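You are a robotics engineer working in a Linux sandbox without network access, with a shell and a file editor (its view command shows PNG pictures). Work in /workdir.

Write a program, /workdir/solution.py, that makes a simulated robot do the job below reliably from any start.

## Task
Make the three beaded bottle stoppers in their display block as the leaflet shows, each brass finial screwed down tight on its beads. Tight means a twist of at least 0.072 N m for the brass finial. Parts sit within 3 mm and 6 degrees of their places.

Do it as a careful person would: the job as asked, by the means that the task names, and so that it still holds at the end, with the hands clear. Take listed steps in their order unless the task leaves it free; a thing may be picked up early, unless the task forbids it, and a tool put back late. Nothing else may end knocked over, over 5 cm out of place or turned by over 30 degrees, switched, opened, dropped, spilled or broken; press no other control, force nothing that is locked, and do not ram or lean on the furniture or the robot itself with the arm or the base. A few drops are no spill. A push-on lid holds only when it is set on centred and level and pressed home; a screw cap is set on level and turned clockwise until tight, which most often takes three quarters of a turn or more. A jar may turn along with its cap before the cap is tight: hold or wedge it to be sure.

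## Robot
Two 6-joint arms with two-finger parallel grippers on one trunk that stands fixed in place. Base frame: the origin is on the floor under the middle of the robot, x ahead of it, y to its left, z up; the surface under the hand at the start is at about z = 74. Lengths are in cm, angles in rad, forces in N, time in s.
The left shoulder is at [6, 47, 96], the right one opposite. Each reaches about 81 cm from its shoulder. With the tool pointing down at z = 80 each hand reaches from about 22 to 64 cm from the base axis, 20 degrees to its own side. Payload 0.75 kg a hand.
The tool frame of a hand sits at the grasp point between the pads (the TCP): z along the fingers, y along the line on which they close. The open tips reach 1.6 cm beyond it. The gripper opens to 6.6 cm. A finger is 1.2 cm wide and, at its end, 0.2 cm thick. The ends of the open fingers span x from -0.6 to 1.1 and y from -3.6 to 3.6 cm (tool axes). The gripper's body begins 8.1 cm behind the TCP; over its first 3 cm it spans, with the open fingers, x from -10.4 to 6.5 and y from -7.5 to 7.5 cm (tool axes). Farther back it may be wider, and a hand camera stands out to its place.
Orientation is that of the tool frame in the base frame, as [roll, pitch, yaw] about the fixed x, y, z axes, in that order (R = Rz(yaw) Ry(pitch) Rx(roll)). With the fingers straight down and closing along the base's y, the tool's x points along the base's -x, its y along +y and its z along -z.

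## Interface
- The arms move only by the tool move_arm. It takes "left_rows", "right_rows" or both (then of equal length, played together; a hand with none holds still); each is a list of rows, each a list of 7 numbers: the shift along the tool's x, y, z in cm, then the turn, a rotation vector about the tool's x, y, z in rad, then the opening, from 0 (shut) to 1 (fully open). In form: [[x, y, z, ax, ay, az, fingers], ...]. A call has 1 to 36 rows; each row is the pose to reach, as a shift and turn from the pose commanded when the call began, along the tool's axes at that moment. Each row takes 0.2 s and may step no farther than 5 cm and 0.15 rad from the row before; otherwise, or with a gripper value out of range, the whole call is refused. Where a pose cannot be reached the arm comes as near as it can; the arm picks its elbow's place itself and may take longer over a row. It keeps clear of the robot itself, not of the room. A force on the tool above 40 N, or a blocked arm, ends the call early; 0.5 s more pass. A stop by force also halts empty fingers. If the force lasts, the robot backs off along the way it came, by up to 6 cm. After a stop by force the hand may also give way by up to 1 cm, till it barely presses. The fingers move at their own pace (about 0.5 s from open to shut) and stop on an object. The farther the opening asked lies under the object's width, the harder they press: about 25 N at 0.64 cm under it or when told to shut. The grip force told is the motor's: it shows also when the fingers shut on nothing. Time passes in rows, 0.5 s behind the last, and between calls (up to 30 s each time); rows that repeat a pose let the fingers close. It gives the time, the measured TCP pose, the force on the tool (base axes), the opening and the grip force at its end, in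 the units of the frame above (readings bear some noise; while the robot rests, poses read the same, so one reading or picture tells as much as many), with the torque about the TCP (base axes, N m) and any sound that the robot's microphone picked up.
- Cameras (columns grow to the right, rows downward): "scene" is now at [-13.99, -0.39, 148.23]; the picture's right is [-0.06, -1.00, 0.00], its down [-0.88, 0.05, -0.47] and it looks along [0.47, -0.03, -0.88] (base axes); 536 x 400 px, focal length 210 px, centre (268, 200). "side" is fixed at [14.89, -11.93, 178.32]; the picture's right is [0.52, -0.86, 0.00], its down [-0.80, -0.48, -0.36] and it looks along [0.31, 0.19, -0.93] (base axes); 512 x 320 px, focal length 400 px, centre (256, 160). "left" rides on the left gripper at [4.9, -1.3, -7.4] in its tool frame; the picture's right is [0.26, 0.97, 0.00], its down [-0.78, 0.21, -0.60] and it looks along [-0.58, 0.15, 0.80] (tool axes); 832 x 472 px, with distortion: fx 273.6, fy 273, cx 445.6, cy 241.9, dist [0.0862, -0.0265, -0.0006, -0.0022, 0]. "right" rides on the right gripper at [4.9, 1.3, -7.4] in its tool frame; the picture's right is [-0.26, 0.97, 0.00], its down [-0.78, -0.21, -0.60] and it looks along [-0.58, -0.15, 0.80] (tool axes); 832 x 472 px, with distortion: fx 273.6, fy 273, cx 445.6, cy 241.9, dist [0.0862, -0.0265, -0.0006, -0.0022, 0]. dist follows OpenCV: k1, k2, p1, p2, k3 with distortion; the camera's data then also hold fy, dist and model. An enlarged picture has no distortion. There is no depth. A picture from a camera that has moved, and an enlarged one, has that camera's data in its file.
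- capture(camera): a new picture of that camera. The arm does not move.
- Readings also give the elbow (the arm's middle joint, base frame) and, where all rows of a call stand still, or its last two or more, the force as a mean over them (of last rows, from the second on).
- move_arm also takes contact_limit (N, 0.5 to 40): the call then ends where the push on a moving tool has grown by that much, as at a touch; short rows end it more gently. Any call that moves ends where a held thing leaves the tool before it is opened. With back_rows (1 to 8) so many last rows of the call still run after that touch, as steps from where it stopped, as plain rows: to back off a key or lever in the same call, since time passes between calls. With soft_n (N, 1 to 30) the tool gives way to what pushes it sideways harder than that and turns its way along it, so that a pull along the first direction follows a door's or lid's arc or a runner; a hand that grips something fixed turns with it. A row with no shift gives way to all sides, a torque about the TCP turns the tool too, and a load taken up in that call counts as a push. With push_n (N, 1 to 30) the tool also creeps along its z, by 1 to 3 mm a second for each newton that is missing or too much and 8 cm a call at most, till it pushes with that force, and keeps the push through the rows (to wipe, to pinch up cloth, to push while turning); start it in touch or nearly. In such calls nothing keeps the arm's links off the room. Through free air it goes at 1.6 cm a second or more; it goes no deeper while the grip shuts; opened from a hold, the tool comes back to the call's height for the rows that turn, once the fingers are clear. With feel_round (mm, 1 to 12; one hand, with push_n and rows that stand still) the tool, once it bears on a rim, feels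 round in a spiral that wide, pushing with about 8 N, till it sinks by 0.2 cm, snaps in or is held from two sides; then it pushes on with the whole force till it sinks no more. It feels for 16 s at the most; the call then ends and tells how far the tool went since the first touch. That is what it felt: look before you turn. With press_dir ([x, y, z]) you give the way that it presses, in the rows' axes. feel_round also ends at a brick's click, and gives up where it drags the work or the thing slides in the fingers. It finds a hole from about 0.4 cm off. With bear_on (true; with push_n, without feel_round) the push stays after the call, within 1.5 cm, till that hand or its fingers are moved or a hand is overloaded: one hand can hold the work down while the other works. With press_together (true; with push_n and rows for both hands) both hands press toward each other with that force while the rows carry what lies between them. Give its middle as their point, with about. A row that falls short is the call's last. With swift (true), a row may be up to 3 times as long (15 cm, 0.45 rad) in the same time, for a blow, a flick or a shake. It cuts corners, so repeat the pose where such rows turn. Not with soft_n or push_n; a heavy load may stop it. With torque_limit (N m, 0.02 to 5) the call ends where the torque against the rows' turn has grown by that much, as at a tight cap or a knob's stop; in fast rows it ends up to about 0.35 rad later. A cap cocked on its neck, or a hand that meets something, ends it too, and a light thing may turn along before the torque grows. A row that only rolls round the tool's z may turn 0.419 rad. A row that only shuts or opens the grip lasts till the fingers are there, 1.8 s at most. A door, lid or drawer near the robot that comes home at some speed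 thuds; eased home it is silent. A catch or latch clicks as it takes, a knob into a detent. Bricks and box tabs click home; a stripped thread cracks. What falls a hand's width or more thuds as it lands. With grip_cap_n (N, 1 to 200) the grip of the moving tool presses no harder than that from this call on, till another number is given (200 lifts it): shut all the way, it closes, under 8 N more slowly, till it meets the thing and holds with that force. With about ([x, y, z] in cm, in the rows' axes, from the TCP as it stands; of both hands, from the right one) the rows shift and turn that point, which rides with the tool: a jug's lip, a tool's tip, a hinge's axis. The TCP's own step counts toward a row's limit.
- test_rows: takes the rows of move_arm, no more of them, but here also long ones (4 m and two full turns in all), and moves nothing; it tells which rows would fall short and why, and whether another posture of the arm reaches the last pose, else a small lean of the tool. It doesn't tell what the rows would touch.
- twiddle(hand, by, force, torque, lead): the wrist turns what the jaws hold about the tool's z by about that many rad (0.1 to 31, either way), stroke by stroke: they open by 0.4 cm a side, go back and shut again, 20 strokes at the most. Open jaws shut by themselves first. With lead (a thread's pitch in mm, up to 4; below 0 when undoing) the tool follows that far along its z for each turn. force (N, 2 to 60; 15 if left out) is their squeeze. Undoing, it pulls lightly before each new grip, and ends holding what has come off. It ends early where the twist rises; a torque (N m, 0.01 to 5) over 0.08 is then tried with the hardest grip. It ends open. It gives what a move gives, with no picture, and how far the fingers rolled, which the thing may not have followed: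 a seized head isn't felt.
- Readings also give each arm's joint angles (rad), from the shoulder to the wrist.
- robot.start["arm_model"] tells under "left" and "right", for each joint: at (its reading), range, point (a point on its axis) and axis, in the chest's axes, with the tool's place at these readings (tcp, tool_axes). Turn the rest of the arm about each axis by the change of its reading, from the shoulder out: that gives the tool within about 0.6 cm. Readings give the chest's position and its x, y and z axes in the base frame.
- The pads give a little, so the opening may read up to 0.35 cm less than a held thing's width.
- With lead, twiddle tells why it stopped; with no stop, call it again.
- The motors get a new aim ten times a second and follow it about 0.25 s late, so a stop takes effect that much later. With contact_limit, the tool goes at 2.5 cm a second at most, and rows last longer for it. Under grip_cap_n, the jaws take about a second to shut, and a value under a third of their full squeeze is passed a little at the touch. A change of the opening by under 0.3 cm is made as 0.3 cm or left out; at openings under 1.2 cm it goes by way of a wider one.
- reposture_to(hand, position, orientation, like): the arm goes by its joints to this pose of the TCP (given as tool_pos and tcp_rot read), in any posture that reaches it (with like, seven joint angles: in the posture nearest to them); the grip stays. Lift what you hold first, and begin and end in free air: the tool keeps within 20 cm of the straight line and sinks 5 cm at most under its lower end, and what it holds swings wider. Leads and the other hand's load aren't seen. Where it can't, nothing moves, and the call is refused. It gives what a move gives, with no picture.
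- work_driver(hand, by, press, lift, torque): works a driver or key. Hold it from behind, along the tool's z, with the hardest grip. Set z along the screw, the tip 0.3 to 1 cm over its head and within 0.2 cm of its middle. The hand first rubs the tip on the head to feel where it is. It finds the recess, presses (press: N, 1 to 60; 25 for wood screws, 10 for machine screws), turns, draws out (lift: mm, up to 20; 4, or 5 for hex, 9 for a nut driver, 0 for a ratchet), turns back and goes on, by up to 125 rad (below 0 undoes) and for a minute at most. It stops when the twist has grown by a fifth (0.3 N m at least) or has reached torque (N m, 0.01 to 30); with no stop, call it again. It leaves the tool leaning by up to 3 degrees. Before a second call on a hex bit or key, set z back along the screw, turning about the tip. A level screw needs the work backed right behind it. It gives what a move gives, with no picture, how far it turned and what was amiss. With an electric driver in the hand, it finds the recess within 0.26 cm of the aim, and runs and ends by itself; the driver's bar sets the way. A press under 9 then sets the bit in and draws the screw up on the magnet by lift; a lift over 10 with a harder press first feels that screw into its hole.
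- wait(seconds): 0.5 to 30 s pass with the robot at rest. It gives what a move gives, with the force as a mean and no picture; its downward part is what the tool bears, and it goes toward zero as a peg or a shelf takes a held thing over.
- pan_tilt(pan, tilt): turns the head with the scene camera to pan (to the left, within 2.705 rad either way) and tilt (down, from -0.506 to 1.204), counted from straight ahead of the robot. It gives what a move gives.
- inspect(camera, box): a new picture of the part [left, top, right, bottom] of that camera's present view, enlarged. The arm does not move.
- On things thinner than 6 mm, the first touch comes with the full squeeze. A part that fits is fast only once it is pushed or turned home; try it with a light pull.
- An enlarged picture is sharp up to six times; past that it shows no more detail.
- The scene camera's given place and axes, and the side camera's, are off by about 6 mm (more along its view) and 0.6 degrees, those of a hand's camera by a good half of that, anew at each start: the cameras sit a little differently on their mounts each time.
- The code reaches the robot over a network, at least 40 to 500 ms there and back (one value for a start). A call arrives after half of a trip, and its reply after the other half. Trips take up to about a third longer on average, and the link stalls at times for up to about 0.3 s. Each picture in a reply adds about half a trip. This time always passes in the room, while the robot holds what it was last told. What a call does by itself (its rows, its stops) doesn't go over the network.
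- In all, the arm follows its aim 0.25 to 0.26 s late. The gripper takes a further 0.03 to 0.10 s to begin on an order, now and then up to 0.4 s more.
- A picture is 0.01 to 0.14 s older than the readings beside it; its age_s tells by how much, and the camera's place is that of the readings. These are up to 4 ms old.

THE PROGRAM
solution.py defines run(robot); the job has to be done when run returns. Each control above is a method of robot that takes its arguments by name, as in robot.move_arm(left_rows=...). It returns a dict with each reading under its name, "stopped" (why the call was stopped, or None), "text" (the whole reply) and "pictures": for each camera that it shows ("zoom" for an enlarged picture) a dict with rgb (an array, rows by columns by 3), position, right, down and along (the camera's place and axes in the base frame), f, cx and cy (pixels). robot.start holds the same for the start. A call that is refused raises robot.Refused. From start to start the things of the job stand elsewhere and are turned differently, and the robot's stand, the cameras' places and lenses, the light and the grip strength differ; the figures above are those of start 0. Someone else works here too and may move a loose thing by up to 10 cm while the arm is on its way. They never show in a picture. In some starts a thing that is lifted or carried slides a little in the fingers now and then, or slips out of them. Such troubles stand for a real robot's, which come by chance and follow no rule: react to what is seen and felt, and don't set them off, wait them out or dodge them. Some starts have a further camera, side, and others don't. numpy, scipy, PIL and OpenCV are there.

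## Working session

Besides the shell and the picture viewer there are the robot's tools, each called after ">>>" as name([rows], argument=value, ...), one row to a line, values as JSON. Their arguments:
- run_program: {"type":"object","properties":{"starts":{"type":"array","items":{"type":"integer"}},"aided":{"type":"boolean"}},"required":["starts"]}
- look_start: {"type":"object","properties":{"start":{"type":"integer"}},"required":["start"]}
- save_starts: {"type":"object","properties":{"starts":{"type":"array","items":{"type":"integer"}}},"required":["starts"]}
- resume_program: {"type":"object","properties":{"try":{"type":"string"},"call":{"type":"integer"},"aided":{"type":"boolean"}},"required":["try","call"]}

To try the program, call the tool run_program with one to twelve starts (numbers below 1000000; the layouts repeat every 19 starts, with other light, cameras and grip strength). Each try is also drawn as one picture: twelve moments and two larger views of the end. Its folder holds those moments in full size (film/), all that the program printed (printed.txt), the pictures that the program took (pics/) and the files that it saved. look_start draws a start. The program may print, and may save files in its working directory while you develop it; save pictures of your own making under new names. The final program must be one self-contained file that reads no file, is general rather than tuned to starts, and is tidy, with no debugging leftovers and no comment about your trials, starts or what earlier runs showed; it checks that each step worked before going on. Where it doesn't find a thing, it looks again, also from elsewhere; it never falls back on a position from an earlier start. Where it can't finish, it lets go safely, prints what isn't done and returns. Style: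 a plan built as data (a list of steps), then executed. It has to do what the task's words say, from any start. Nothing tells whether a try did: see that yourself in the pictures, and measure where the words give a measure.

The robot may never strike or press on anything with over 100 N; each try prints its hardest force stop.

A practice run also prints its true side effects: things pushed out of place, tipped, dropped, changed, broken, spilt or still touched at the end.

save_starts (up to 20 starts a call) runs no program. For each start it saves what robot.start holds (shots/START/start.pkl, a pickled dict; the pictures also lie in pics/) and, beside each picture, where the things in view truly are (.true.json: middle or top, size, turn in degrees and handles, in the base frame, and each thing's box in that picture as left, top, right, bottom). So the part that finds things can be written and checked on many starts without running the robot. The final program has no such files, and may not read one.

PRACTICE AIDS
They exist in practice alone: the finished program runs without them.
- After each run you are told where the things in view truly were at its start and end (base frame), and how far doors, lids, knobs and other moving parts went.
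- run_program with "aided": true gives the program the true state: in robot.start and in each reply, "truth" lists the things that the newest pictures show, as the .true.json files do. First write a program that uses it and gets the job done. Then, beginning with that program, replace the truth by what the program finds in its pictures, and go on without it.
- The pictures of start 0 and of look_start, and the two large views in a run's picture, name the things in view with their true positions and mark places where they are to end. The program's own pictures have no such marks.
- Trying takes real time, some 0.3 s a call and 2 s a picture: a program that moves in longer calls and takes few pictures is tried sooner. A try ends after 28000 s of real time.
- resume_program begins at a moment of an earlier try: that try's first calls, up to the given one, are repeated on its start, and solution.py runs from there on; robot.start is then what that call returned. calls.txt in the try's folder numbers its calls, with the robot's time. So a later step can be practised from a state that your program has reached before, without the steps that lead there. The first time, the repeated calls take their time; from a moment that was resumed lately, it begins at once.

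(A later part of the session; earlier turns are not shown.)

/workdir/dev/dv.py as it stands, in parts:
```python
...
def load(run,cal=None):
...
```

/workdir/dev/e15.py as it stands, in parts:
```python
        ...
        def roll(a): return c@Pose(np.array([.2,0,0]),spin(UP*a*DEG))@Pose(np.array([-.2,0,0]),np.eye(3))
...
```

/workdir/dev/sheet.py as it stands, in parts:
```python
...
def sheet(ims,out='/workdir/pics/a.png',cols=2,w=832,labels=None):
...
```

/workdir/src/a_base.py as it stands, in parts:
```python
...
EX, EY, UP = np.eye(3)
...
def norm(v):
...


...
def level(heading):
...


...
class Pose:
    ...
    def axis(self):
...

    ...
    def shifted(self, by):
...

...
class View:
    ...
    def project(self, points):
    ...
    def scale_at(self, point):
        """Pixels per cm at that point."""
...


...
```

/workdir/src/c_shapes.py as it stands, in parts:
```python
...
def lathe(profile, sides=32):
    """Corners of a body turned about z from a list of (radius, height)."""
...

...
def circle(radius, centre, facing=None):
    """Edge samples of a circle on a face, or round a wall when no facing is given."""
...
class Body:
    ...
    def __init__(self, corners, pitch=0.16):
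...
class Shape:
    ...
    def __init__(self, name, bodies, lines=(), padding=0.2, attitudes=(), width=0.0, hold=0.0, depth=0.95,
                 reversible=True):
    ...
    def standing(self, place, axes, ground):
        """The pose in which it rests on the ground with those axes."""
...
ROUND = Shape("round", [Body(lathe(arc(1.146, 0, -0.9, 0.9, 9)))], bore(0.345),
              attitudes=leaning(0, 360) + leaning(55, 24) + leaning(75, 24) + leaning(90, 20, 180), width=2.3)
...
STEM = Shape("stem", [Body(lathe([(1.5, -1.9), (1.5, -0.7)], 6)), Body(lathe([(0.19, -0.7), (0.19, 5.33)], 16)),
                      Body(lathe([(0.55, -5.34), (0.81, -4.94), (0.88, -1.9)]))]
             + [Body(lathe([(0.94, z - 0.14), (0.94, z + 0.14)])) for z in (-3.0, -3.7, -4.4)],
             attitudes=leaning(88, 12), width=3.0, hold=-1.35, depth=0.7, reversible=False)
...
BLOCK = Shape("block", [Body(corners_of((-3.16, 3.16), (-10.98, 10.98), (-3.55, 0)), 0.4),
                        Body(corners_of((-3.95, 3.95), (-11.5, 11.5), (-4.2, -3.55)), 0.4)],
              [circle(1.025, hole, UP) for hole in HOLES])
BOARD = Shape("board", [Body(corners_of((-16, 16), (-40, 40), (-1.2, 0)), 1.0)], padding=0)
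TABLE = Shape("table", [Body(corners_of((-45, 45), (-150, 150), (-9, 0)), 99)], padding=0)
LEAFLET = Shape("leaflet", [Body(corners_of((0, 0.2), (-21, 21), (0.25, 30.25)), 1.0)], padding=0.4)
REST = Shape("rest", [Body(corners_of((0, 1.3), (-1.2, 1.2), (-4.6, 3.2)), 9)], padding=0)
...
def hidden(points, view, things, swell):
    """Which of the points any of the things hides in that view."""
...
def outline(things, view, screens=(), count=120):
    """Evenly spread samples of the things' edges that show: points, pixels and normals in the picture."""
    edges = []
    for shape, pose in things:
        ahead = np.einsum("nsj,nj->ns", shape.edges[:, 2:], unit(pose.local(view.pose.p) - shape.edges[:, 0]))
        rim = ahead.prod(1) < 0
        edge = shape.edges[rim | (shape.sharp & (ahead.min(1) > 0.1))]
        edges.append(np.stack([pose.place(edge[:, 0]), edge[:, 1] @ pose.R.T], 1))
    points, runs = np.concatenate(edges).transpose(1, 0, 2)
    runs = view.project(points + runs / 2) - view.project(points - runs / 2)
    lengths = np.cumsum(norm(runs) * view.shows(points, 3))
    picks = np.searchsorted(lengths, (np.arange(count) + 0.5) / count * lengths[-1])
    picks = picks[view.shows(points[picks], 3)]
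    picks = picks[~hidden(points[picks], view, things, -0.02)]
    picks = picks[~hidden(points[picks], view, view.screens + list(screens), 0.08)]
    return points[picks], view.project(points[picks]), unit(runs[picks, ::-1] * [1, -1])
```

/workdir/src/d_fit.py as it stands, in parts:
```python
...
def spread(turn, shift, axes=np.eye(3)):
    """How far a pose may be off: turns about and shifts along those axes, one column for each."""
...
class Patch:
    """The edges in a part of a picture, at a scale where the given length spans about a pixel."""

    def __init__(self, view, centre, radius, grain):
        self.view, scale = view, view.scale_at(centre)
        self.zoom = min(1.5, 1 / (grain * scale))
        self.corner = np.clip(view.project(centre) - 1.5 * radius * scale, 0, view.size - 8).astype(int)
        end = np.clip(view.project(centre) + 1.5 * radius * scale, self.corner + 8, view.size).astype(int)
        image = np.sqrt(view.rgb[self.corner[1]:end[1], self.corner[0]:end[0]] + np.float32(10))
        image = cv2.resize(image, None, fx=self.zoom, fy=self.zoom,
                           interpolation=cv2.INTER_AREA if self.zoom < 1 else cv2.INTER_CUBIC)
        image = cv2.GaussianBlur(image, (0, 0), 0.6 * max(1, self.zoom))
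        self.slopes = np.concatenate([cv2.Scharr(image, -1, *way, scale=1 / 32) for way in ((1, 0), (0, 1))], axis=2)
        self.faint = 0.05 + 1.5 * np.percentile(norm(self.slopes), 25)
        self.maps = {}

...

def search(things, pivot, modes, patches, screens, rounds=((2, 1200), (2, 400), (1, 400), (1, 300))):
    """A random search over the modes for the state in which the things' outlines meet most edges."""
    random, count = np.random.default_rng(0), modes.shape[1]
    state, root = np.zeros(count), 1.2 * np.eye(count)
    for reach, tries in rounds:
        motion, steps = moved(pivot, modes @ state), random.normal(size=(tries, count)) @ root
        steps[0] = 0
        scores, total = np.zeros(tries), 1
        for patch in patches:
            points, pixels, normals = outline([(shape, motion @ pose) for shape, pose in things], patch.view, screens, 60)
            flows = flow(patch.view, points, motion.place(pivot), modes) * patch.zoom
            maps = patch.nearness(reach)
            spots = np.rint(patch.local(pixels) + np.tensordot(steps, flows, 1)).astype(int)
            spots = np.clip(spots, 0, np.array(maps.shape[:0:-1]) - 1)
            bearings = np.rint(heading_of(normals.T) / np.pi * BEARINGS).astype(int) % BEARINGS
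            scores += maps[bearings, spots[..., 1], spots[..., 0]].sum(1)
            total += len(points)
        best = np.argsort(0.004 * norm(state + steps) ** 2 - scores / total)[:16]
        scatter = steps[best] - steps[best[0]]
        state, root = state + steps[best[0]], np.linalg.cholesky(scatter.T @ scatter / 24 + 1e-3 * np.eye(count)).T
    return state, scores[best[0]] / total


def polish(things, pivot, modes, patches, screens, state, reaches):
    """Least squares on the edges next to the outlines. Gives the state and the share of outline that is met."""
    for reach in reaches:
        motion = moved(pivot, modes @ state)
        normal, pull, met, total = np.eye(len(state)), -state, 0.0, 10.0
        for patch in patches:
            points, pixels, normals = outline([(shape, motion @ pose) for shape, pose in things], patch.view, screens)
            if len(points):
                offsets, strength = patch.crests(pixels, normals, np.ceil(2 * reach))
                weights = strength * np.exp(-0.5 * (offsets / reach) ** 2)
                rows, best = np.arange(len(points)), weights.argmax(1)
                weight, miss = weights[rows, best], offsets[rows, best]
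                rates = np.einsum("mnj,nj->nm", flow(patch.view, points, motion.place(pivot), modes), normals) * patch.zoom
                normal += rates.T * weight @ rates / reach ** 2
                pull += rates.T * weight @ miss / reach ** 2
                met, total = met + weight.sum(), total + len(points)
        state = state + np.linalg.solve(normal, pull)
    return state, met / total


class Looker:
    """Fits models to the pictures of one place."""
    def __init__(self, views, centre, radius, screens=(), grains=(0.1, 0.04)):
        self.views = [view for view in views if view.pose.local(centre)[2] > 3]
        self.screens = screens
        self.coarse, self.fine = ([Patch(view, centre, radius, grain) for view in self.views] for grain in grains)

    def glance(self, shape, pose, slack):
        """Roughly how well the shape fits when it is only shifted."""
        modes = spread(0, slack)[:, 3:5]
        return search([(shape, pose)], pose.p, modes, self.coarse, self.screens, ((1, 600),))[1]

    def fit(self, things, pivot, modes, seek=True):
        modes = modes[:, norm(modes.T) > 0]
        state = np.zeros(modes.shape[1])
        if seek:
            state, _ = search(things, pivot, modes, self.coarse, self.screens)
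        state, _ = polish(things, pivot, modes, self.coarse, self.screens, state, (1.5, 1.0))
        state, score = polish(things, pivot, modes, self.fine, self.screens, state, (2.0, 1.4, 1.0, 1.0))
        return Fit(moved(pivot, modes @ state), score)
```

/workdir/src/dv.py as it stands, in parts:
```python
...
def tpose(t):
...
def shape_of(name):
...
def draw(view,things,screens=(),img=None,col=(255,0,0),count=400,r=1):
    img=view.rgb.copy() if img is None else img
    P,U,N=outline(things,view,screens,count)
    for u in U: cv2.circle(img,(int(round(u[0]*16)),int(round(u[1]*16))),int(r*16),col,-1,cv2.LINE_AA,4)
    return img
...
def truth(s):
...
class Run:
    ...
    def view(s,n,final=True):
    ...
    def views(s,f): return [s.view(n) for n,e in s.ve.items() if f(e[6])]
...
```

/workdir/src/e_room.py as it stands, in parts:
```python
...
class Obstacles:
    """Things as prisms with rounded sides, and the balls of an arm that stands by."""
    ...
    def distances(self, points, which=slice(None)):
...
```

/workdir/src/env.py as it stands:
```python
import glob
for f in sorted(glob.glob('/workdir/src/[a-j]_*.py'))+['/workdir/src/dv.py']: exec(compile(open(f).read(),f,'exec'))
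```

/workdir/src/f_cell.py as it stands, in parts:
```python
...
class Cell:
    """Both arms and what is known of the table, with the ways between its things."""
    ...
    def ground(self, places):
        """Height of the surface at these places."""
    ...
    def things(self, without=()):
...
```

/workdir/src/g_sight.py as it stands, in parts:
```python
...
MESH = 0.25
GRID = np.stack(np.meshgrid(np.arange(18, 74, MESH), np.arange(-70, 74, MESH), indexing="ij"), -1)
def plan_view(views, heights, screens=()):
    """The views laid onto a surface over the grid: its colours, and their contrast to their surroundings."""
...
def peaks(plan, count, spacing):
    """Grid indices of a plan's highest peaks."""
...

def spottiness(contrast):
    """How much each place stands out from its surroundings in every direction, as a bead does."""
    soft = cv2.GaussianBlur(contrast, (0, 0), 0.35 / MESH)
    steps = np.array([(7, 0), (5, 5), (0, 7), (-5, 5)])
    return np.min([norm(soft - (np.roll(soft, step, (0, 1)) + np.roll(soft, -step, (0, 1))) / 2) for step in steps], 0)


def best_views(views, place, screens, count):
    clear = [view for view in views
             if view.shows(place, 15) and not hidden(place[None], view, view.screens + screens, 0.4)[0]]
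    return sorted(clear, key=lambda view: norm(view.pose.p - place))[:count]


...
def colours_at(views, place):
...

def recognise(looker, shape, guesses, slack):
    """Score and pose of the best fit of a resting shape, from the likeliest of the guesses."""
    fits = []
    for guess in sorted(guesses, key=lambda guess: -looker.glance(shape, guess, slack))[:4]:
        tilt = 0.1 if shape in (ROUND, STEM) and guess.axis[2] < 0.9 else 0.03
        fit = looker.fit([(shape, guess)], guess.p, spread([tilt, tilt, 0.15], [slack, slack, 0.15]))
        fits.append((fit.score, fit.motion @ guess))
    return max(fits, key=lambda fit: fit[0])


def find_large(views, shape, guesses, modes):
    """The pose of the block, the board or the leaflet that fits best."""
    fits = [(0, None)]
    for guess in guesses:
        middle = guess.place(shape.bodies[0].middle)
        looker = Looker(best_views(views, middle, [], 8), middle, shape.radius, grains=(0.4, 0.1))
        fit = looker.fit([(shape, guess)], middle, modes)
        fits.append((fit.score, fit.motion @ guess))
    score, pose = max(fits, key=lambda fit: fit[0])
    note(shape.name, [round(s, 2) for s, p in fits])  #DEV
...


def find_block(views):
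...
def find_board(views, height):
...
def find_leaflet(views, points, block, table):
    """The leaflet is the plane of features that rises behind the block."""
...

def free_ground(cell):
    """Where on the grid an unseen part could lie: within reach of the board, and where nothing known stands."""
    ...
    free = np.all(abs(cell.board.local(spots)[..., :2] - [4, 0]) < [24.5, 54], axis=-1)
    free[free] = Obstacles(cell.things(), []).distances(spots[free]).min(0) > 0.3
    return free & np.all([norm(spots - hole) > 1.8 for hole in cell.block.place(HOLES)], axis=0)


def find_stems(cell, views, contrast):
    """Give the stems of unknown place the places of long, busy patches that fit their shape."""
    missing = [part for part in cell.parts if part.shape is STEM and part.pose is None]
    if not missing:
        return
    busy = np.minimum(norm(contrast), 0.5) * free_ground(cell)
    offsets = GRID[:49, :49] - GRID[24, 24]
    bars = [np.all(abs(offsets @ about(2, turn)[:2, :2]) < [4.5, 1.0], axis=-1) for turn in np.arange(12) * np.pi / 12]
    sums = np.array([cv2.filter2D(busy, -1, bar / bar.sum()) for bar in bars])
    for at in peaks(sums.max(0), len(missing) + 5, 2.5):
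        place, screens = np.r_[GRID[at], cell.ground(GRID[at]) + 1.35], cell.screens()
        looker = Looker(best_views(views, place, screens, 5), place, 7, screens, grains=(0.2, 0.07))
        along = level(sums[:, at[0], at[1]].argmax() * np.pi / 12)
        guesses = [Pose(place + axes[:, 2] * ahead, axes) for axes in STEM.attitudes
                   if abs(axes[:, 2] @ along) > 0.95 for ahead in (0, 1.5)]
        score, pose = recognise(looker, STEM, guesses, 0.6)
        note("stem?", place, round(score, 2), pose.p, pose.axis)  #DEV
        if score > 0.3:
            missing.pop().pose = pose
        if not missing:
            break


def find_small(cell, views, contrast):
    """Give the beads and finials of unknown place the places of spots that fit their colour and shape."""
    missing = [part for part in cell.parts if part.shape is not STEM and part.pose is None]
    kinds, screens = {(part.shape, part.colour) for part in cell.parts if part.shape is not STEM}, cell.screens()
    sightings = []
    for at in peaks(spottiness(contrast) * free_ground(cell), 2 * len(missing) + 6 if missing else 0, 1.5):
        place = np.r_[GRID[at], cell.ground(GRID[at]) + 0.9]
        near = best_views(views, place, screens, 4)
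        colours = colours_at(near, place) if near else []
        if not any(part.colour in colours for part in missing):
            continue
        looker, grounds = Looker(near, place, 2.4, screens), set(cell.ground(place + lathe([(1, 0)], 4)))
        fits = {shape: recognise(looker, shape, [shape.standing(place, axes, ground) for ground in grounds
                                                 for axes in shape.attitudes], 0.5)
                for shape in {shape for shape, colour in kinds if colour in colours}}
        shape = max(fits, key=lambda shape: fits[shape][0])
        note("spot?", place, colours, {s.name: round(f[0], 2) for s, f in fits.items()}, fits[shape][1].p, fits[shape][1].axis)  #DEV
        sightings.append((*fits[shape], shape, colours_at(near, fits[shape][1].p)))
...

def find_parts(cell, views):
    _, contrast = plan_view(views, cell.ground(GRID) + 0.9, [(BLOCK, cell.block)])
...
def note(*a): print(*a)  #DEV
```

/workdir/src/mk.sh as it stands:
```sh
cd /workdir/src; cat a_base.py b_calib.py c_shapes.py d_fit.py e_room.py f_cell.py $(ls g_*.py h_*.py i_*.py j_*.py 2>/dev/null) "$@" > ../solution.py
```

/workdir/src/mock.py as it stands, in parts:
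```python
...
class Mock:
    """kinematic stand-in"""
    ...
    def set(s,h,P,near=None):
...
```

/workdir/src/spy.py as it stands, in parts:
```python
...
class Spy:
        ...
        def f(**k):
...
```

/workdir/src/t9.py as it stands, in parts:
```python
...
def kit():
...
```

```bash
cd /workdir/src; python3 - <<'E'
s=open('c_shapes.py').read()
s=s.replace("view, view.screens + list(screens), 0.08)]","view, screens, 0.08)]")
open('c_shapes.py','w').write(s)
s=open('d_fit.py').read()
s=s.replace('''    def __init__(self, view, centre, radius, grain):
        self.view, scale = view, view.scale_at(centre)
''','''    def __init__(self, view, centre, radius, grain, screens):
        self.view, scale = view, view.scale_at(centre)
        self.screens = [thing for thing in view.screens + screens if hidden(centre[None], view, [thing], radius)[0]]
''')
s=s.replace("def search(things, pivot, modes, patches, screens, rounds","def search(things, pivot, modes, patches, rounds")
s=s.replace("def polish(things, pivot, modes, patches, screens, state","def polish(things, pivot, modes, patches, state")
s=s.replace("patch.view, screens, 60)","patch.view, patch.screens, 60)").replace("patch.view, screens)","patch.view, patch.screens)")
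s=s.replace("        self.screens = screens\n        self.coarse, self.fine = ([Patch(view, centre, radius, grain) for view in self.views] for grain in grains)","        self.coarse, self.fine = ([Patch(view, centre, radius, grain, list(screens)) for view in self.views]\n                                  for grain in grains)")
s=s.replace("self.coarse, self.screens,","self.coarse,").replace("self.coarse, self.screens)","self.coarse)").replace("self.fine, self.screens,","self.fine,")
open('d_fit.py','w').write(s)
s=open('dv.py').read()
s=s.replace("outline(things,view,screens,count)","outline(things,view,view.screens+list(screens),count)")
open('dv.py','w').write(s)
E
cat > t11.py <<'E'
exec(open('/workdir/src/env.py').read())
from mock import Mock
exec(open('t9.py').read().split('for n in')[0].split('Mock\n')[1])
ims=[]
for n in sorted(os.listdir('/workdir/runs')):
    if not n.startswith('022'): continue
    r=Run(n); f=f'/workdir/dev/plan{r.seed}.pkl'; cell=Cell(Mock(r.seed,globals()),kit())
    if not os.path.exists(f):
        V=r.views(lambda t:t=='survey'); note=lambda *a:0
        cell.block=find_block(V); cell.board=find_board(V,cell.block.p[2]-4.2); cell.table=Pose(cell.board.p-1.2*UP)
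        L=find_leaflet(V,pickle.load(open(f'/workdir/dev/pts{r.seed}.pkl','rb')),cell.block,cell.table.p[2])
        pickle.dump((cell.block,cell.board,cell.table,L,plan_view(V,cell.ground(GRID)+.9,[(BLOCK,cell.block)])),open(f,'wb'))
    cell.block,cell.board,cell.table,L,(M,C)=pickle.load(open(f,'rb')); cell.fixtures=[(LEAFLET,L)]
    T=[x for x in truth(r.seed) if shape_of(x['name']) not in (BLOCK,BOARD)]; off=cell.block.p-2.1*UP-[x['centre'] for x in truth(r.seed) if 'block' in x['name']][0]
    for p,x in zip(cell.parts,[x for x in T if 'stem' in x['name']]): p.pose=tpose(x).shifted(off); cell.fixtures.append((REST,p.pose))
    lum=C.mean(2,keepdims=True); F=np.dstack([1.5*(C-lum),np.maximum(lum,.3*lum)])
    soft=cv2.GaussianBlur(F,(0,0),.5/MESH); S=np.min([norm(soft-(np.roll(soft,st,(0,1))+np.roll(soft,-st,(0,1)))/2) for st in np.array([(8,0),(6,6),(0,8),(-6,6)])],0)*free_ground(cell)
    for at in peaks(S,20,1.5):
        p=np.r_[GRID[at],cell.ground(GRID[at])+.9]; x=min(T,key=lambda x:norm(p-x['centre'])); d=norm((p-x['centre']-off)[:2])
        print('%.2f/%.1f%s'%(S[at],d,x['name'][0]) if d<1.8 and 'stem' not in x['name'] else '[%.2f]'%S[at],end=' ')
    print()
    ims+=[np.dstack([np.clip(S[::-1,::-1]*600,0,255).astype(np.uint8)]*3)]
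sheet(ims,w=800)
E
python3 t11.py
```

```text
0.93/0.5t 0.91/0.2b 0.81/0.2y 0.80/0.4t 0.68/0.3p 0.58/0.4b 0.53/0.3b 0.50/0.4b 0.43/0.3w 0.39/0.2p 0.36/0.3p [0.33] [0.20] 0.18/0.4w [0.18] [0.16] [0.12] [0.11] [0.11] [0.11] 
0.90/0.7b 0.83/0.2t 0.79/0.3t 0.64/0.1p 0.63/0.1b 0.61/0.1b 0.49/0.2b 0.48/0.5w 0.47/0.5y 0.46/0.3p 0.40/0.3w [0.35] 0.33/0.4p [0.18] [0.18] [0.18] [0.17] [0.17] [0.14] [0.13] 
1.01/0.3b 0.93/0.4y 0.92/0.3t 0.75/0.5t 0.62/0.4p 0.55/0.1b 0.52/0.2b 0.52/0.3b 0.45/0.1p 0.45/0.6p 0.34/0.3w 0.32/0.5w [0.28] [0.23] [0.22] [0.17] [0.17] [0.15] [0.13] [0.12] 
0.87/0.1b 0.79/0.2t 0.77/0.1y 0.70/0.3p 0.68/0.4t 0.50/0.2b 0.49/0.4b 0.47/0.2b 0.42/0.1w 0.41/0.1p 0.35/0.3p [0.25] 0.23/0.4w [0.22] [0.17] [0.16] [0.16] [0.14] [0.14] [0.14] 
0.99/0.3b 0.82/0.4t 0.81/0.1y 0.73/0.5t 0.57/0.4p 0.53/0.1b 0.52/0.2b 0.51/0.3b 0.30/0.3w [0.29] 0.26/0.4p 0.23/0.2w [0.22] 0.20/0.7p [0.15] [0.15] [0.13] [0.13] [0.12] [0.12] 
0.90/0.2y 0.78/0.2t 0.74/0.3t 0.60/0.3b 0.58/0.3b 0.58/0.2p 0.53/0.7b 0.46/0.1p 0.43/0.4b 0.42/0.4p 0.41/0.4w [0.37] [0.36] [0.34] 0.34/0.5w [0.28] [0.21] [0.19] [0.16] [0.15] 
```

```bash
cd /workdir/src; python3 - <<'E'
s=open('g_sight.py').read()
a=s.index('def spottiness'); b=s.index('def best_views')
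s=s[:a]+'''def slid(plan, heading, distance):
    return np.roll(plan, np.rint(level(heading)[:2] * distance / MESH).astype(int), (0, 1))


def spottiness(contrast):
    """How much each place stands out on all sides, as a bead does. Shadows count for little."""
    light = contrast.mean(2, keepdims=True)
    soft = cv2.GaussianBlur(np.dstack([1.5 * (contrast - light), np.maximum(light, 0.3 * light)]), (0, 0), 0.5 / MESH)
    return np.min([norm(soft - (slid(soft, heading, 2) + slid(soft, heading, -2)) / 2)
                   for heading in np.arange(4) * np.pi / 4], axis=0)


'''+s[b:]
a=s.index('def recognise'); b=s.index('def find_large')
s=s[:a]+'''def recognise(looker, shape, guesses, slack, tries=4):
    """Score and pose of the best fit of a resting shape, from the likeliest of the guesses. Most things stand."""
    def oddness(pose):
        return 0.06 * (shape is not STEM and pose.axis[2] < 0.9)

    fits = []
    for guess in sorted(guesses, key=lambda guess: oddness(guess) - looker.glance(shape, guess, slack))[:tries]:
        tilt = 0.1 if shape in (ROUND, STEM) and guess.axis[2] < 0.9 else 0.02
        fit = looker.fit([(shape, guess)], guess.p, spread([tilt, tilt, 0.15], [slack, slack, 0.15]))
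        pose = fit.motion @ guess
        fits.append((fit.score - oddness(guess) - 0.5 * max(abs(pose.p[2] - guess.p[2]) - 0.3, 0), pose))
    return max(fits, key=lambda fit: fit[0])


'''+s[b:]
a=s.index('def find_stems'); b=s.index('def find_parts')
s=s[:a]+'''def find_stems(cell, views, contrast):
    """Give the stems of unknown place the places of long, busy patches that fit their shape."""
    busy = cv2.GaussianBlur(np.minimum(abs(contrast.mean(2)), 0.3), (0, 0), 0.5 / MESH)
    bars = np.array([np.min([slid(busy, heading, step) for step in (-2.4, -1.2, 0, 1.2, 2.4)], axis=0)
                     for heading in np.arange(12) * np.pi / 12])
    missing = [part for part in cell.parts if part.shape is STEM and part.pose is None]
    for _ in range(len(missing) + 6):
        tops = peaks(bars.max(0) * free_ground(cell, 1.0), 1, 1) if missing else []
        for row, column in tops:
            place, screens = np.r_[GRID[row, column], cell.ground(GRID[row, column]) + 1.35], cell.screens()
            looker = Looker(best_views(views, place, screens, 4), place, 8, screens, grains=(0.2, 0.07))
            along = level(bars[:, row, column].argmax() * np.pi / 12)
            guesses = [Pose(place + axes[:, 2] * ahead, axes) for axes in STEM.attitudes
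                       if abs(axes[:, 2] @ along) > 0.92 for ahead in (1, 2.5)]
            score, pose = recognise(looker, STEM, guesses, 0.6, 3)
            note("stem?", place, round(score, 2), pose.p, pose.axis)  #DEV
            bars[:, norm(GRID - place[:2]) < 1.5] = 0
            if score > 0.35:
                missing.pop().pose = pose


def find_small(cell, views, contrast):
    """Give the beads and finials of unknown place the places of spots that fit their colour and shape."""
    missing = [part for part in cell.parts if part.shape is not STEM and part.pose is None]
    kinds, screens = {(part.shape, part.colour) for part in cell.parts if part.shape is not STEM}, cell.screens()
    plan, sightings = spottiness(contrast) * free_ground(cell, 0.3), []
    for at in peaks(plan, len(missing) + 6 if missing else 0, 1.5):
        place = np.r_[GRID[at], cell.ground(GRID[at]) + 0.9]
        near = best_views(views, place, screens, 4)
        colours = colours_at(near, place) if near else []
        if any(part.colour in colours for part in missing):
            looker, grounds = Looker(near, place, 2.2, screens), set(cell.ground(place + lathe([(0.8, 0)], 4)))
            fits = {shape: recognise(looker, shape, [shape.standing(place, axes, ground) for ground in grounds
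                                                     for axes in shape.attitudes], 0.35, 2)
                    for shape in {shape for shape, colour in kinds if colour in colours}}
            best = max(score for score, _ in fits.values())
            sightings.append({(shape, colour): (score + 0.3 * min(plan[at], 0.4), pose) for colour in colours
                              for shape, (score, pose) in fits.items() if score > max(0.3, best - 0.1)})
            note("spot?", place, round(plan[at], 2), colours, {s.name: round(float(f[0]), 2) for s, f in fits.items()})  #DEV
    offers = [[sighting.get((part.shape, part.colour), (0, None)) for sighting in sightings] for part in missing]
    if sightings:
        for i, j in zip(*linear_sum_assignment([[-score for score, _ in row] for row in offers])):
            missing[i].pose = offers[i][j][1]


'''+s[b:]
s=s.replace("def free_ground(cell):","def free_ground(cell, gap):").replace("Obstacles(cell.things(), []).distances(spots[free]).min(0) > 0.3","Obstacles([thing for thing in cell.things() if thing[0] not in (TABLE, BOARD)], []).distances(spots[free]).min(0) > min(gap, 0.6)")
open('g_sight.py','w').write(s)
E
python3 t9.py | grep -v "^cube\|^round\|^barrel\|^block\|^leaf" | cut -c1-150
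```

```text
== 022_start19
board [0, np.float64(0.62), np.float64(0.31)]
[['teal cube', 'white round', 'pink barrel'], ['purple cube', 'yellow round', 'teal barrel'], ['pink cube', 'blue round', 'white barrel']] 9.321242809
stem? [69.25 23.   75.13] 0.15 [70.15 23.5  75.14] [1.   0.06 0.07]
stem? [68.25 20.75 75.13] 0.26 [67.08 19.74 74.95] [-0.09 -0.98  0.17]
stem? [ 49.5  -18.75  76.33] 0.57 [ 51.7  -18.18  76.34] [ 1.   -0.01  0.01]
stem? [70.75 23.   75.13] 0.12 [70.71 22.88 75.13] [ 0.98 -0.11  0.15]
stem? [25.   25.25 75.13] 0.15 [24.82 23.29 75.1 ] [ 0.11 -0.98 -0.14]
stem? [ 49.5  -25.25  76.33] 0.55 [ 51.67 -24.37  76.29] [ 1.   -0.01  0.  ]
stem? [ 49.25 -10.5   80.53] 0.15 [ 50.93 -11.09  80.49] [ 0.9  -0.43  0.05]
stem? [ 49.5  -31.25  76.33] 0.54 [ 51.49 -30.57  76.39] [ 1.   -0.01 -0.01]
spot? [32.25 32.5  75.88] 0.93 ['teal'] {'barrel': 0.29, 'cube': 0.79}
spot? [38.   13.75 75.88] 0.91 ['blue'] {'round': 0.61}
spot? [57.5  32.25 75.88] 0.81 ['brass', 'yellow'] {'finial': 0.36, 'round': 0.54}
spot? [46.25 30.75 75.88] 0.8 ['teal'] {'barrel': 0.49, 'cube': 0.27}
spot? [40.5   1.75 75.88] 0.68 ['purple'] {'cube': 0.63}
spot? [ 56.75 -13.75  75.88] 0.58 ['brass', 'yellow'] {'finial': 0.63, 'round': 0.25}
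spot? [30.25 -6.   75.88] 0.53 ['brass', 'yellow'] {'finial': 0.63, 'round': 0.3}
spot? [ 41.5  -17.75  75.88] 0.5 ['brass', 'yellow'] {'finial': 0.6, 'round': 0.32}
spot? [39.25 18.5  75.88] 0.43 ['white'] {'barrel': 0.23, 'round': 0.62}
spot? [55.5  20.   75.88] 0.39 ['pink'] {'barrel': 0.66, 'cube': 0.32}
spot? [27.75 13.75 74.68] 0.36 ['pink'] {'barrel': 0.21, 'cube': 0.57}
spot? [27.75 35.5  74.68] 0.18 ['white'] {'barrel': 0.58, 'round': 0.4}
28.9012451171875
== 022_start20
board [0, np.float64(0.42), np.float64(0.17)]
[['teal cube', 'white round', 'pink barrel'], ['purple cube', 'yellow round', 'teal barrel'], ['pink cube', 'blue round', 'white barrel']] 8.561581850
stem? [70.   27.25 75.21] 0.1 [66.97 28.81 75.32] [-0.99 -0.06  0.1 ]
stem? [71.5  27.   75.21] 0.12 [72.15 26.05 75.4 ] [-0.99  0.11 -0.1 ]
stem? [66.5  27.5  75.21] 0.12 [66.74 27.78 75.24] [0.98 0.11 0.15]
stem? [65.75 24.75 75.21] 0.14 [65.78 25.58 75.26] [0.87 0.46 0.19]
stem? [68.   27.25 75.21] 0.11 [67.64 27.91 75.25] [0.99 0.07 0.11]
stem? [65.   26.25 75.21] 0.19 [62.74 26.32 74.93] [-0.19  0.97 -0.11]
stem? [ 24.75 -24.    75.21] 0.16 [ 24.97 -26.43  75.25] [ 0.14 -0.99  0.06]
stem? [64.75 27.75 75.21] 0.23 [64.71 25.43 75.14] [-0.   -1.    0.05]
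stem? [51.5  23.75 76.41] 0.21 [51.39 22.84 76.5 ] [-0.92  0.18  0.35]
spot? [27.75 53.5  74.76] 0.9 ['blue'] {'round': 0.47}
spot? [55.25 47.5  75.96] 0.83 ['teal'] {'barrel': 0.27, 'cube': 0.63}
spot? [48.   47.   75.96] 0.79 ['teal'] {'barrel': 0.51, 'cube': 0.27}
spot? [51.25 27.5  75.96] 0.64 ['purple'] {'cube': 0.61}
spot? [41.25  6.5  75.96] 0.63 ['brass', 'yellow'] {'finial': 0.65, 'round': 0.28}
spot? [ 54.   -25.5   75.96] 0.61 ['brass', 'yellow'] {'finial': 0.71, 'round': 0.32}
spot? [29.5  12.25 75.96] 0.49 ['brass', 'yellow'] {'finial': 0.62, 'round': 0.2}
spot? [42.5  46.5  75.96] 0.48 ['white'] {'barrel': 0.35, 'round': 0.65}
spot? [59.25 11.25 75.96] 0.47 ['brass', 'yellow'] {'finial': 0.33, 'round': 0.59}
spot? [34.75 13.25 75.96] 0.46 ['pink'] {'barrel': 0.62, 'cube': 0.3}
spot? [50.   34.   75.96] 0.4 ['white'] {'barrel': 0.46, 'round': 0.43}
spot? [ 51.75 -20.    75.96] 0.34 ['white'] {'barrel': 0.26, 'round': 0.29}
spot? [59.75 30.5  75.96] 0.33 ['pink'] {'barrel': 0.24, 'cube': 0.52}
spot? [ 51.5  -13.75  75.96] 0.32 ['white'] {'barrel': 0.29, 'round': 0.2}
spot? [51.5  -7.75 75.96] 0.25 ['white'] {'barrel': 0.28, 'round': 0.23}
30.522108793258667
MISSING steel stem
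MISSING steel stem
MISSING steel stem
OFF teal cube [-0.54  0.48 -0.11] 1
OFF blue round [-0.51  0.26 -0.19] 68
== 022_start26
board [0, np.float64(0.4), np.float64(0.25)]
[['teal cube', 'white round', 'pink barrel'], ['purple cube', 'yellow round', 'teal barrel'], ['pink cube', 'blue round', 'white barrel']] 8.990864038
stem? [ 25.25 -26.    75.45] 0.15 [ 24.92 -25.66  75.43] [ 0.13  0.99 -0.  ]
stem? [ 25.25 -28.5   75.45] 0.14 [ 24.76 -26.65  75.49] [ 0.15  0.99 -0.03]
stem? [ 50.   -31.75  76.65] 0.59 [ 52.23 -29.99  76.51] [1.   0.01 0.01]
stem? [69.75 14.25 75.45] 0.22 [68.7  14.22 75.36] [-0.35 -0.92  0.19]
stem? [ 68.75 -10.75  75.45] 0.22 [66.09 -8.3  75.49] [-0.37  0.91  0.17]
stem? [ 25.25 -30.    75.45] 0.13 [ 24.78 -29.31  75.44] [0.19 0.98 0.1 ]
stem? [ 25.25 -24.5   75.45] 0.16 [ 24.43 -21.78  75.52] [ 0.18  0.98 -0.07]
stem? [69.   12.75 75.45] 0.26 [68.32 13.25 75.42] [-0.13 -0.97  0.18]
stem? [72.25 16.5  75.45] 0.12 [71.69 16.25 75.58] [-0.96 -0.22  0.16]
spot? [32.  18.5 76.2] 1.01 ['blue'] {'round': 0.57}
spot? [35.75 -9.5  76.2 ] 0.93 ['brass', 'yellow'] {'finial': 0.42, 'round': 0.69}
spot? [49.   34.25 76.2 ] 0.92 ['teal'] {'barrel': 0.26, 'cube': 0.57}
spot? [50.5  44.25 75.  ] 0.75 ['teal'] {'barrel': 0.48, 'cube': 0.34}
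spot? [29.75  3.75 76.2 ] 0.62 ['purple'] {'cube': 0.67}
spot? [ 59.75 -29.5   76.2 ] 0.55 ['brass', 'yellow'] {'finial': 0.7, 'round': 0.31}
spot? [ 45.75 -36.75  76.2 ] 0.52 ['brass', 'yellow'] {'finial': 0.77, 'round': 0.31}
spot? [ 37.5  -33.25  76.2 ] 0.52 ['brass', 'yellow'] {'finial': 0.66, 'round': 0.32}
spot? [53.5  16.75 76.2 ] 0.45 ['pink'] {'barrel': 0.22, 'cube': 0.77}
spot? [38.5 37.5 76.2] 0.45 ['pink'] {'barrel': 0.47, 'cube': 0.28}
spot? [34.75 26.75 76.2 ] 0.34 ['white'] {'barrel': 0.3, 'round': 0.54}
spot? [59.   37.25 76.2 ] 0.32 ['white'] {'barrel': 0.62, 'round': 0.52}
spot? [ 26.5 -26.5  75. ] 0.17 ['white'] {'barrel': 0.07, 'round': 0.08}
spot? [ 51.75 -24.    76.2 ] 0.17 ['white'] {'barrel': 0.23, 'round': 0.28}
spot? [72.5 16.  75. ] 0.17 ['white'] {'barrel': 0.09, 'round': 0.13}
26.412081718444824
MISSING steel stem
MISSING steel stem
OFF teal cube [-0.61  0.2   0.4 ] 0
OFF white barrel [-0.67  0.28  0.43] 1
== 022_start28
board [0, np.float64(0.55), np.float64(0.33)]
[['teal cube', 'white round', 'pink barrel'], ['purple cube', 'yellow round', 'teal barrel'], ['pink cube', 'blue round', 'white barrel']] 8.123352527
stem? [ 21.5  -54.    75.11] 0.18 [ 20.96 -52.07  75.21] [-0.07  0.98  0.17]
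stem? [ 21.25 -52.5   75.11] 0.17 [ 20.96 -52.26  75.07] [-0.04  0.98  0.19]
stem? [ 21.25 -50.    75.11] 0.18 [ 21.06 -51.47  74.97] [-0.14 -0.98 -0.17]
stem? [ 21.25 -48.5   75.11] 0.16 [ 20.78 -47.14  75.03] [-0.13  0.99  0.05]
stem? [ 21.   -37.5   75.11] 0.17 [ 19.98 -38.56  75.19] [ 0.14 -0.99 -0.04]
stem? [ 21.   -39.    75.11] 0.18 [ 19.96 -39.63  75.17] [ 0.17 -0.99  0.  ]
stem? [ 21.25 -47.    75.11] 0.16 [ 20.9  -48.05  75.1 ] [-0.1  -0.99  0.02]
stem? [ 20.75 -36.    75.11] 0.17 [ 19.98 -38.56  75.21] [ 0.13 -0.99 -0.04]
stem? [ 21.25 -44.75  75.11] 0.15 [ 20.82 -43.53  75.08] [-0.15  0.99  0.02]
spot? [26.    8.   75.86] 0.87 ['blue'] {'round': 0.47}
spot? [26.5  23.   75.86] 0.79 ['teal'] {'barrel': 0.48, 'cube': 0.21}
spot? [32.25  3.75 75.86] 0.77 ['brass', 'yellow'] {'finial': 0.42, 'round': 0.64}
spot? [26.75 12.5  75.86] 0.7 ['purple'] {'cube': 0.78}
spot? [43.75 38.   74.66] 0.68 ['teal'] {'barrel': 0.2, 'cube': 0.35}
spot? [ 41.75 -18.75  75.86] 0.5 ['brass', 'yellow'] {'finial': 0.64, 'round': 0.3}
spot? [ 31.25 -33.75  75.86] 0.49 ['brass', 'yellow'] {'finial': 0.68, 'round': 0.31}
spot? [ 50.5  -42.    75.86] 0.47 ['brass', 'yellow'] {'finial': 0.69, 'round': 0.34}
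spot? [ 36.25 -13.    75.86] 0.42 ['white'] {'barrel': 0.26, 'round': 0.66}
spot? [31.75 11.75 75.86] 0.41 ['pink'] {'barrel': 0.2, 'cube': 0.7}
spot? [54.    7.5  75.86] 0.35 ['pink'] {'barrel': 0.37, 'cube': 0.25}
spot? [30.25 38.25 74.66] 0.23 ['white'] {'barrel': 0.42, 'round': 0.35}
spot? [ 46.5  -29.25  75.86] 0.17 ['white'] {'barrel': 0.21, 'round': 0.22}
spot? [ 42.   -29.    75.86] 0.16 ['white'] {'barrel': 0.35, 'round': 0.37}
32.8560516834259
MISSING steel stem
MISSING steel stem
MISSING steel stem
OFF teal cube [-0.63  0.13 -0.03] 89
OFF blue round [-0.57  0.17  0.  ] 77
OFF pink barrel [-0.57  0.33 -0.25] 2
OFF white barrel [-0.69  0.11  0.13] 1
== 022_start31
board [0, np.float64(0.41), np.float64(0.23)]
[['teal cube', 'white round', 'pink barrel'], ['purple cube', 'yellow round', 'teal barrel'], ['pink cube', 'blue round', 'white barrel']] 9.663975477
stem? [43.   61.25 76.46] 0.25 [45.6  60.81 76.41] [ 0.96 -0.24  0.12]
stem? [ 50.25 -11.25  76.46] 0.57 [ 52.17 -10.5   76.43] [ 1.   -0.01  0.01]
stem? [50.25 32.   80.66] 0.18 [51.08 31.28 80.58] [0.94 0.3  0.16]
stem? [27.5  28.75 75.26] 0.18 [25.5  30.09 75.2 ] [-0.84  0.53  0.11]
stem? [70.   34.25 75.26] 0.17 [68.58 33.52 75.36] [-0.24 -0.95  0.19]
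stem? [26.   26.25 75.26] 0.2 [26.31 26.56 75.27] [-0.64 -0.76  0.1 ]
stem? [49.   30.25 80.66] 0.21 [49.86 28.63 80.51] [-0.45 -0.89  0.06]
stem? [26.   29.   75.26] 0.22 [24.78 30.63 75.19] [ 0.02  1.   -0.02]
stem? [53.    8.5  76.46] 0.22 [52.99 10.31 76.42] [-0.98 -0.22 -0.02]
spot? [52.5  57.75 76.01] 0.99 ['blue'] {'round': 0.67}
spot? [28.25 29.   74.81] 0.82 ['teal'] {'barrel': 0.3, 'cube': 0.62}
spot? [43.   22.5  76.01] 0.81 ['brass', 'yellow'] {'finial': 0.42, 'round': 0.66}
spot? [41.   62.75 74.81] 0.73 ['teal'] {'barrel': 0.56, 'cube': 0.42}
spot? [44.5  62.25 74.81] 0.57 ['purple'] {'cube': 0.69}
spot? [44.5   7.   76.01] 0.53 ['brass', 'yellow'] {'finial': 0.69, 'round': 0.27}
spot? [32.   -9.5  76.01] 0.52 ['brass', 'yellow'] {'finial': 0.62, 'round': 0.24}
spot? [31.25 -5.   76.01] 0.51 ['brass', 'yellow'] {'finial': 0.66, 'round': 0.29}
spot? [43.75 28.   76.01] 0.3 ['white'] {'barrel': 0.22, 'round': 0.59}
spot? [60.25 36.5  76.01] 0.26 ['pink'] {'barrel': 0.6, 'cube': 0.27}
spot? [61.   46.25 76.01] 0.23 ['white'] {'barrel': 0.48, 'round': 0.54}
spot? [51.75 -4.25 76.01] 0.22 ['white'] {'barrel': 0.19, 'round': 0.2}
spot? [51.75  1.75 76.01] 0.21 ['white'] {'barrel': 0.27, 'round': 0.24}
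spot? [60.25 17.   76.01] 0.2 ['pink'] {'barrel': 0.25, 'cube': 0.59}
29.6247456073761
MISSING steel stem
MISSING steel stem
OFF white round [ 0.27 -0.02  0.16] 74
== 022_start36
board [0, np.float64(0.54), np.float64(0.27)]
[['teal cube', 'white round', 'pink barrel'], ['purple cube', 'yellow round', 'teal barrel'], ['pink cube', 'blue round', 'white barrel']] 8.713182449
stem? [66.5  12.   75.53] 0.18 [65.07 11.18 75.58] [-0.15 -0.95  0.27]
stem? [70.25 13.75 75.53] 0.09 [68.96 14.67 75.45] [-0.96  0.27 -0.02]
stem? [65.75 14.5  75.53] 0.21 [65.32 11.32 75.49] [-0.05 -0.99  0.16]
stem? [65.75 10.5  75.53] 0.18 [63.73  7.87 75.5 ] [-0.19 -0.98  0.09]
stem? [ 67.   -12.75  75.53] 0.18 [ 66.26 -11.9   75.56] [-0.08  0.99  0.13]
stem? [ 50.25 -29.    76.73] 0.56 [ 52.38 -29.93  76.71] [1.   0.01 0.01]
stem? [ 51.75 -16.5   76.73] 0.64 [ 52.21 -17.52  76.77] [1.   0.01 0.01]
stem? [25.   27.5  75.53] 0.14 [24.71 25.44 75.72] [ 0.15 -0.99  0.09]
stem? [68.25 13.5  75.53] 0.18 [65.3  12.19 75.49] [-0.33 -0.91  0.26]
spot? [35.   17.25 76.28] 0.9 ['brass', 'yellow'] {'finial': 0.35, 'round': 0.58}
spot? [31.75 13.25 76.28] 0.78 ['teal'] {'barrel': 0.47, 'cube': 0.3}
spot? [30.    7.   76.28] 0.74 ['teal'] {'barrel': 0.18, 'cube': 0.6}
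spot? [ 55.   -35.25  76.28] 0.6 ['brass', 'yellow'] {'finial': 0.63, 'round': 0.23}
spot? [ 43.25 -35.25  76.28] 0.58 ['brass', 'yellow'] {'finial': 0.56, 'round': 0.28}
spot? [47.75 29.5  76.28] 0.58 ['purple'] {'cube': 0.7}
spot? [59.5  18.25 76.28] 0.53 ['blue'] {'round': 0.51}
spot? [42.25  9.5  76.28] 0.46 ['pink'] {'barrel': 0.22, 'cube': 0.77}
spot? [ 51.75 -23.75  76.28] 0.45 ['white'] {'barrel': 0.26, 'round': 0.26}
spot? [ 46.5  -39.5   75.08] 0.43 ['brass', 'yellow'] {'finial': 0.48, 'round': 0.34}
spot? [45.5  36.75 76.28] 0.42 ['pink'] {'barrel': 0.4, 'cube': 0.28}
spot? [53.   39.5  76.28] 0.41 ['white'] {'barrel': 0.43, 'round': 0.37}
spot? [60.25 34.25 76.28] 0.34 ['white'] {'barrel': 0.35, 'round': 0.52}
spot? [ 48.   -24.    76.28] 0.2 ['white'] {'barrel': 0.36, 'round': 0.39}
33.76659798622131
MISSING steel stem
OFF brass finial [0.61 0.36 0.16] 4
OFF brass finial [0.48 0.5  0.21] 1
OFF white round [-0.24  0.61  0.25] 1
OFF pink barrel [-0.51  0.51  0.3 ] 0
OFF white barrel [-0.48  0.59  0.09] 1
```

```bash
cd /workdir/src; cat > t12.py <<'E'
exec(open('/workdir/src/env.py').read())
ims=[]
for n in ('022_start26','022_start31'):
    r=Run(n); V=r.views(lambda t:t=='survey'); block,board,table,L,_=pickle.load(open(f'/workdir/dev/plan{r.seed}.pkl','rb'))
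    B=Pose(block.p+[-6.5,0,-4.2],board.R)
    for c in ([-16,40,0],[16,40,0],[-16,-40,0],[16,-40,0]):
        p=B.place(c); v=best_views(V,p,[],1)[0]; u=np.rint(v.project(p)).astype(int); w=50
        im=cv2.resize(cv2.getRectSubPix(v.rgb,(2*w+1,2*w+1),(float(u[0]),float(u[1]))),None,fx=4,fy=4,interpolation=cv2.INTER_CUBIC)
        P,U,N=outline([(BOARD,B)],v,v.screens,200)
        for x in U: cv2.circle(im,tuple(np.rint((x-u+w+.5)*4-.5).astype(int).tolist()),1,(255,0,0),-1)
        ims.append(im); print(round(v.scale_at(p),1),end=' ')
sheet(ims,w=404,cols=4)
E
python3 t12.py
```

```text
10.5 10.4 11.2 11.6 10.7 9.0 13.3 11.5 
```

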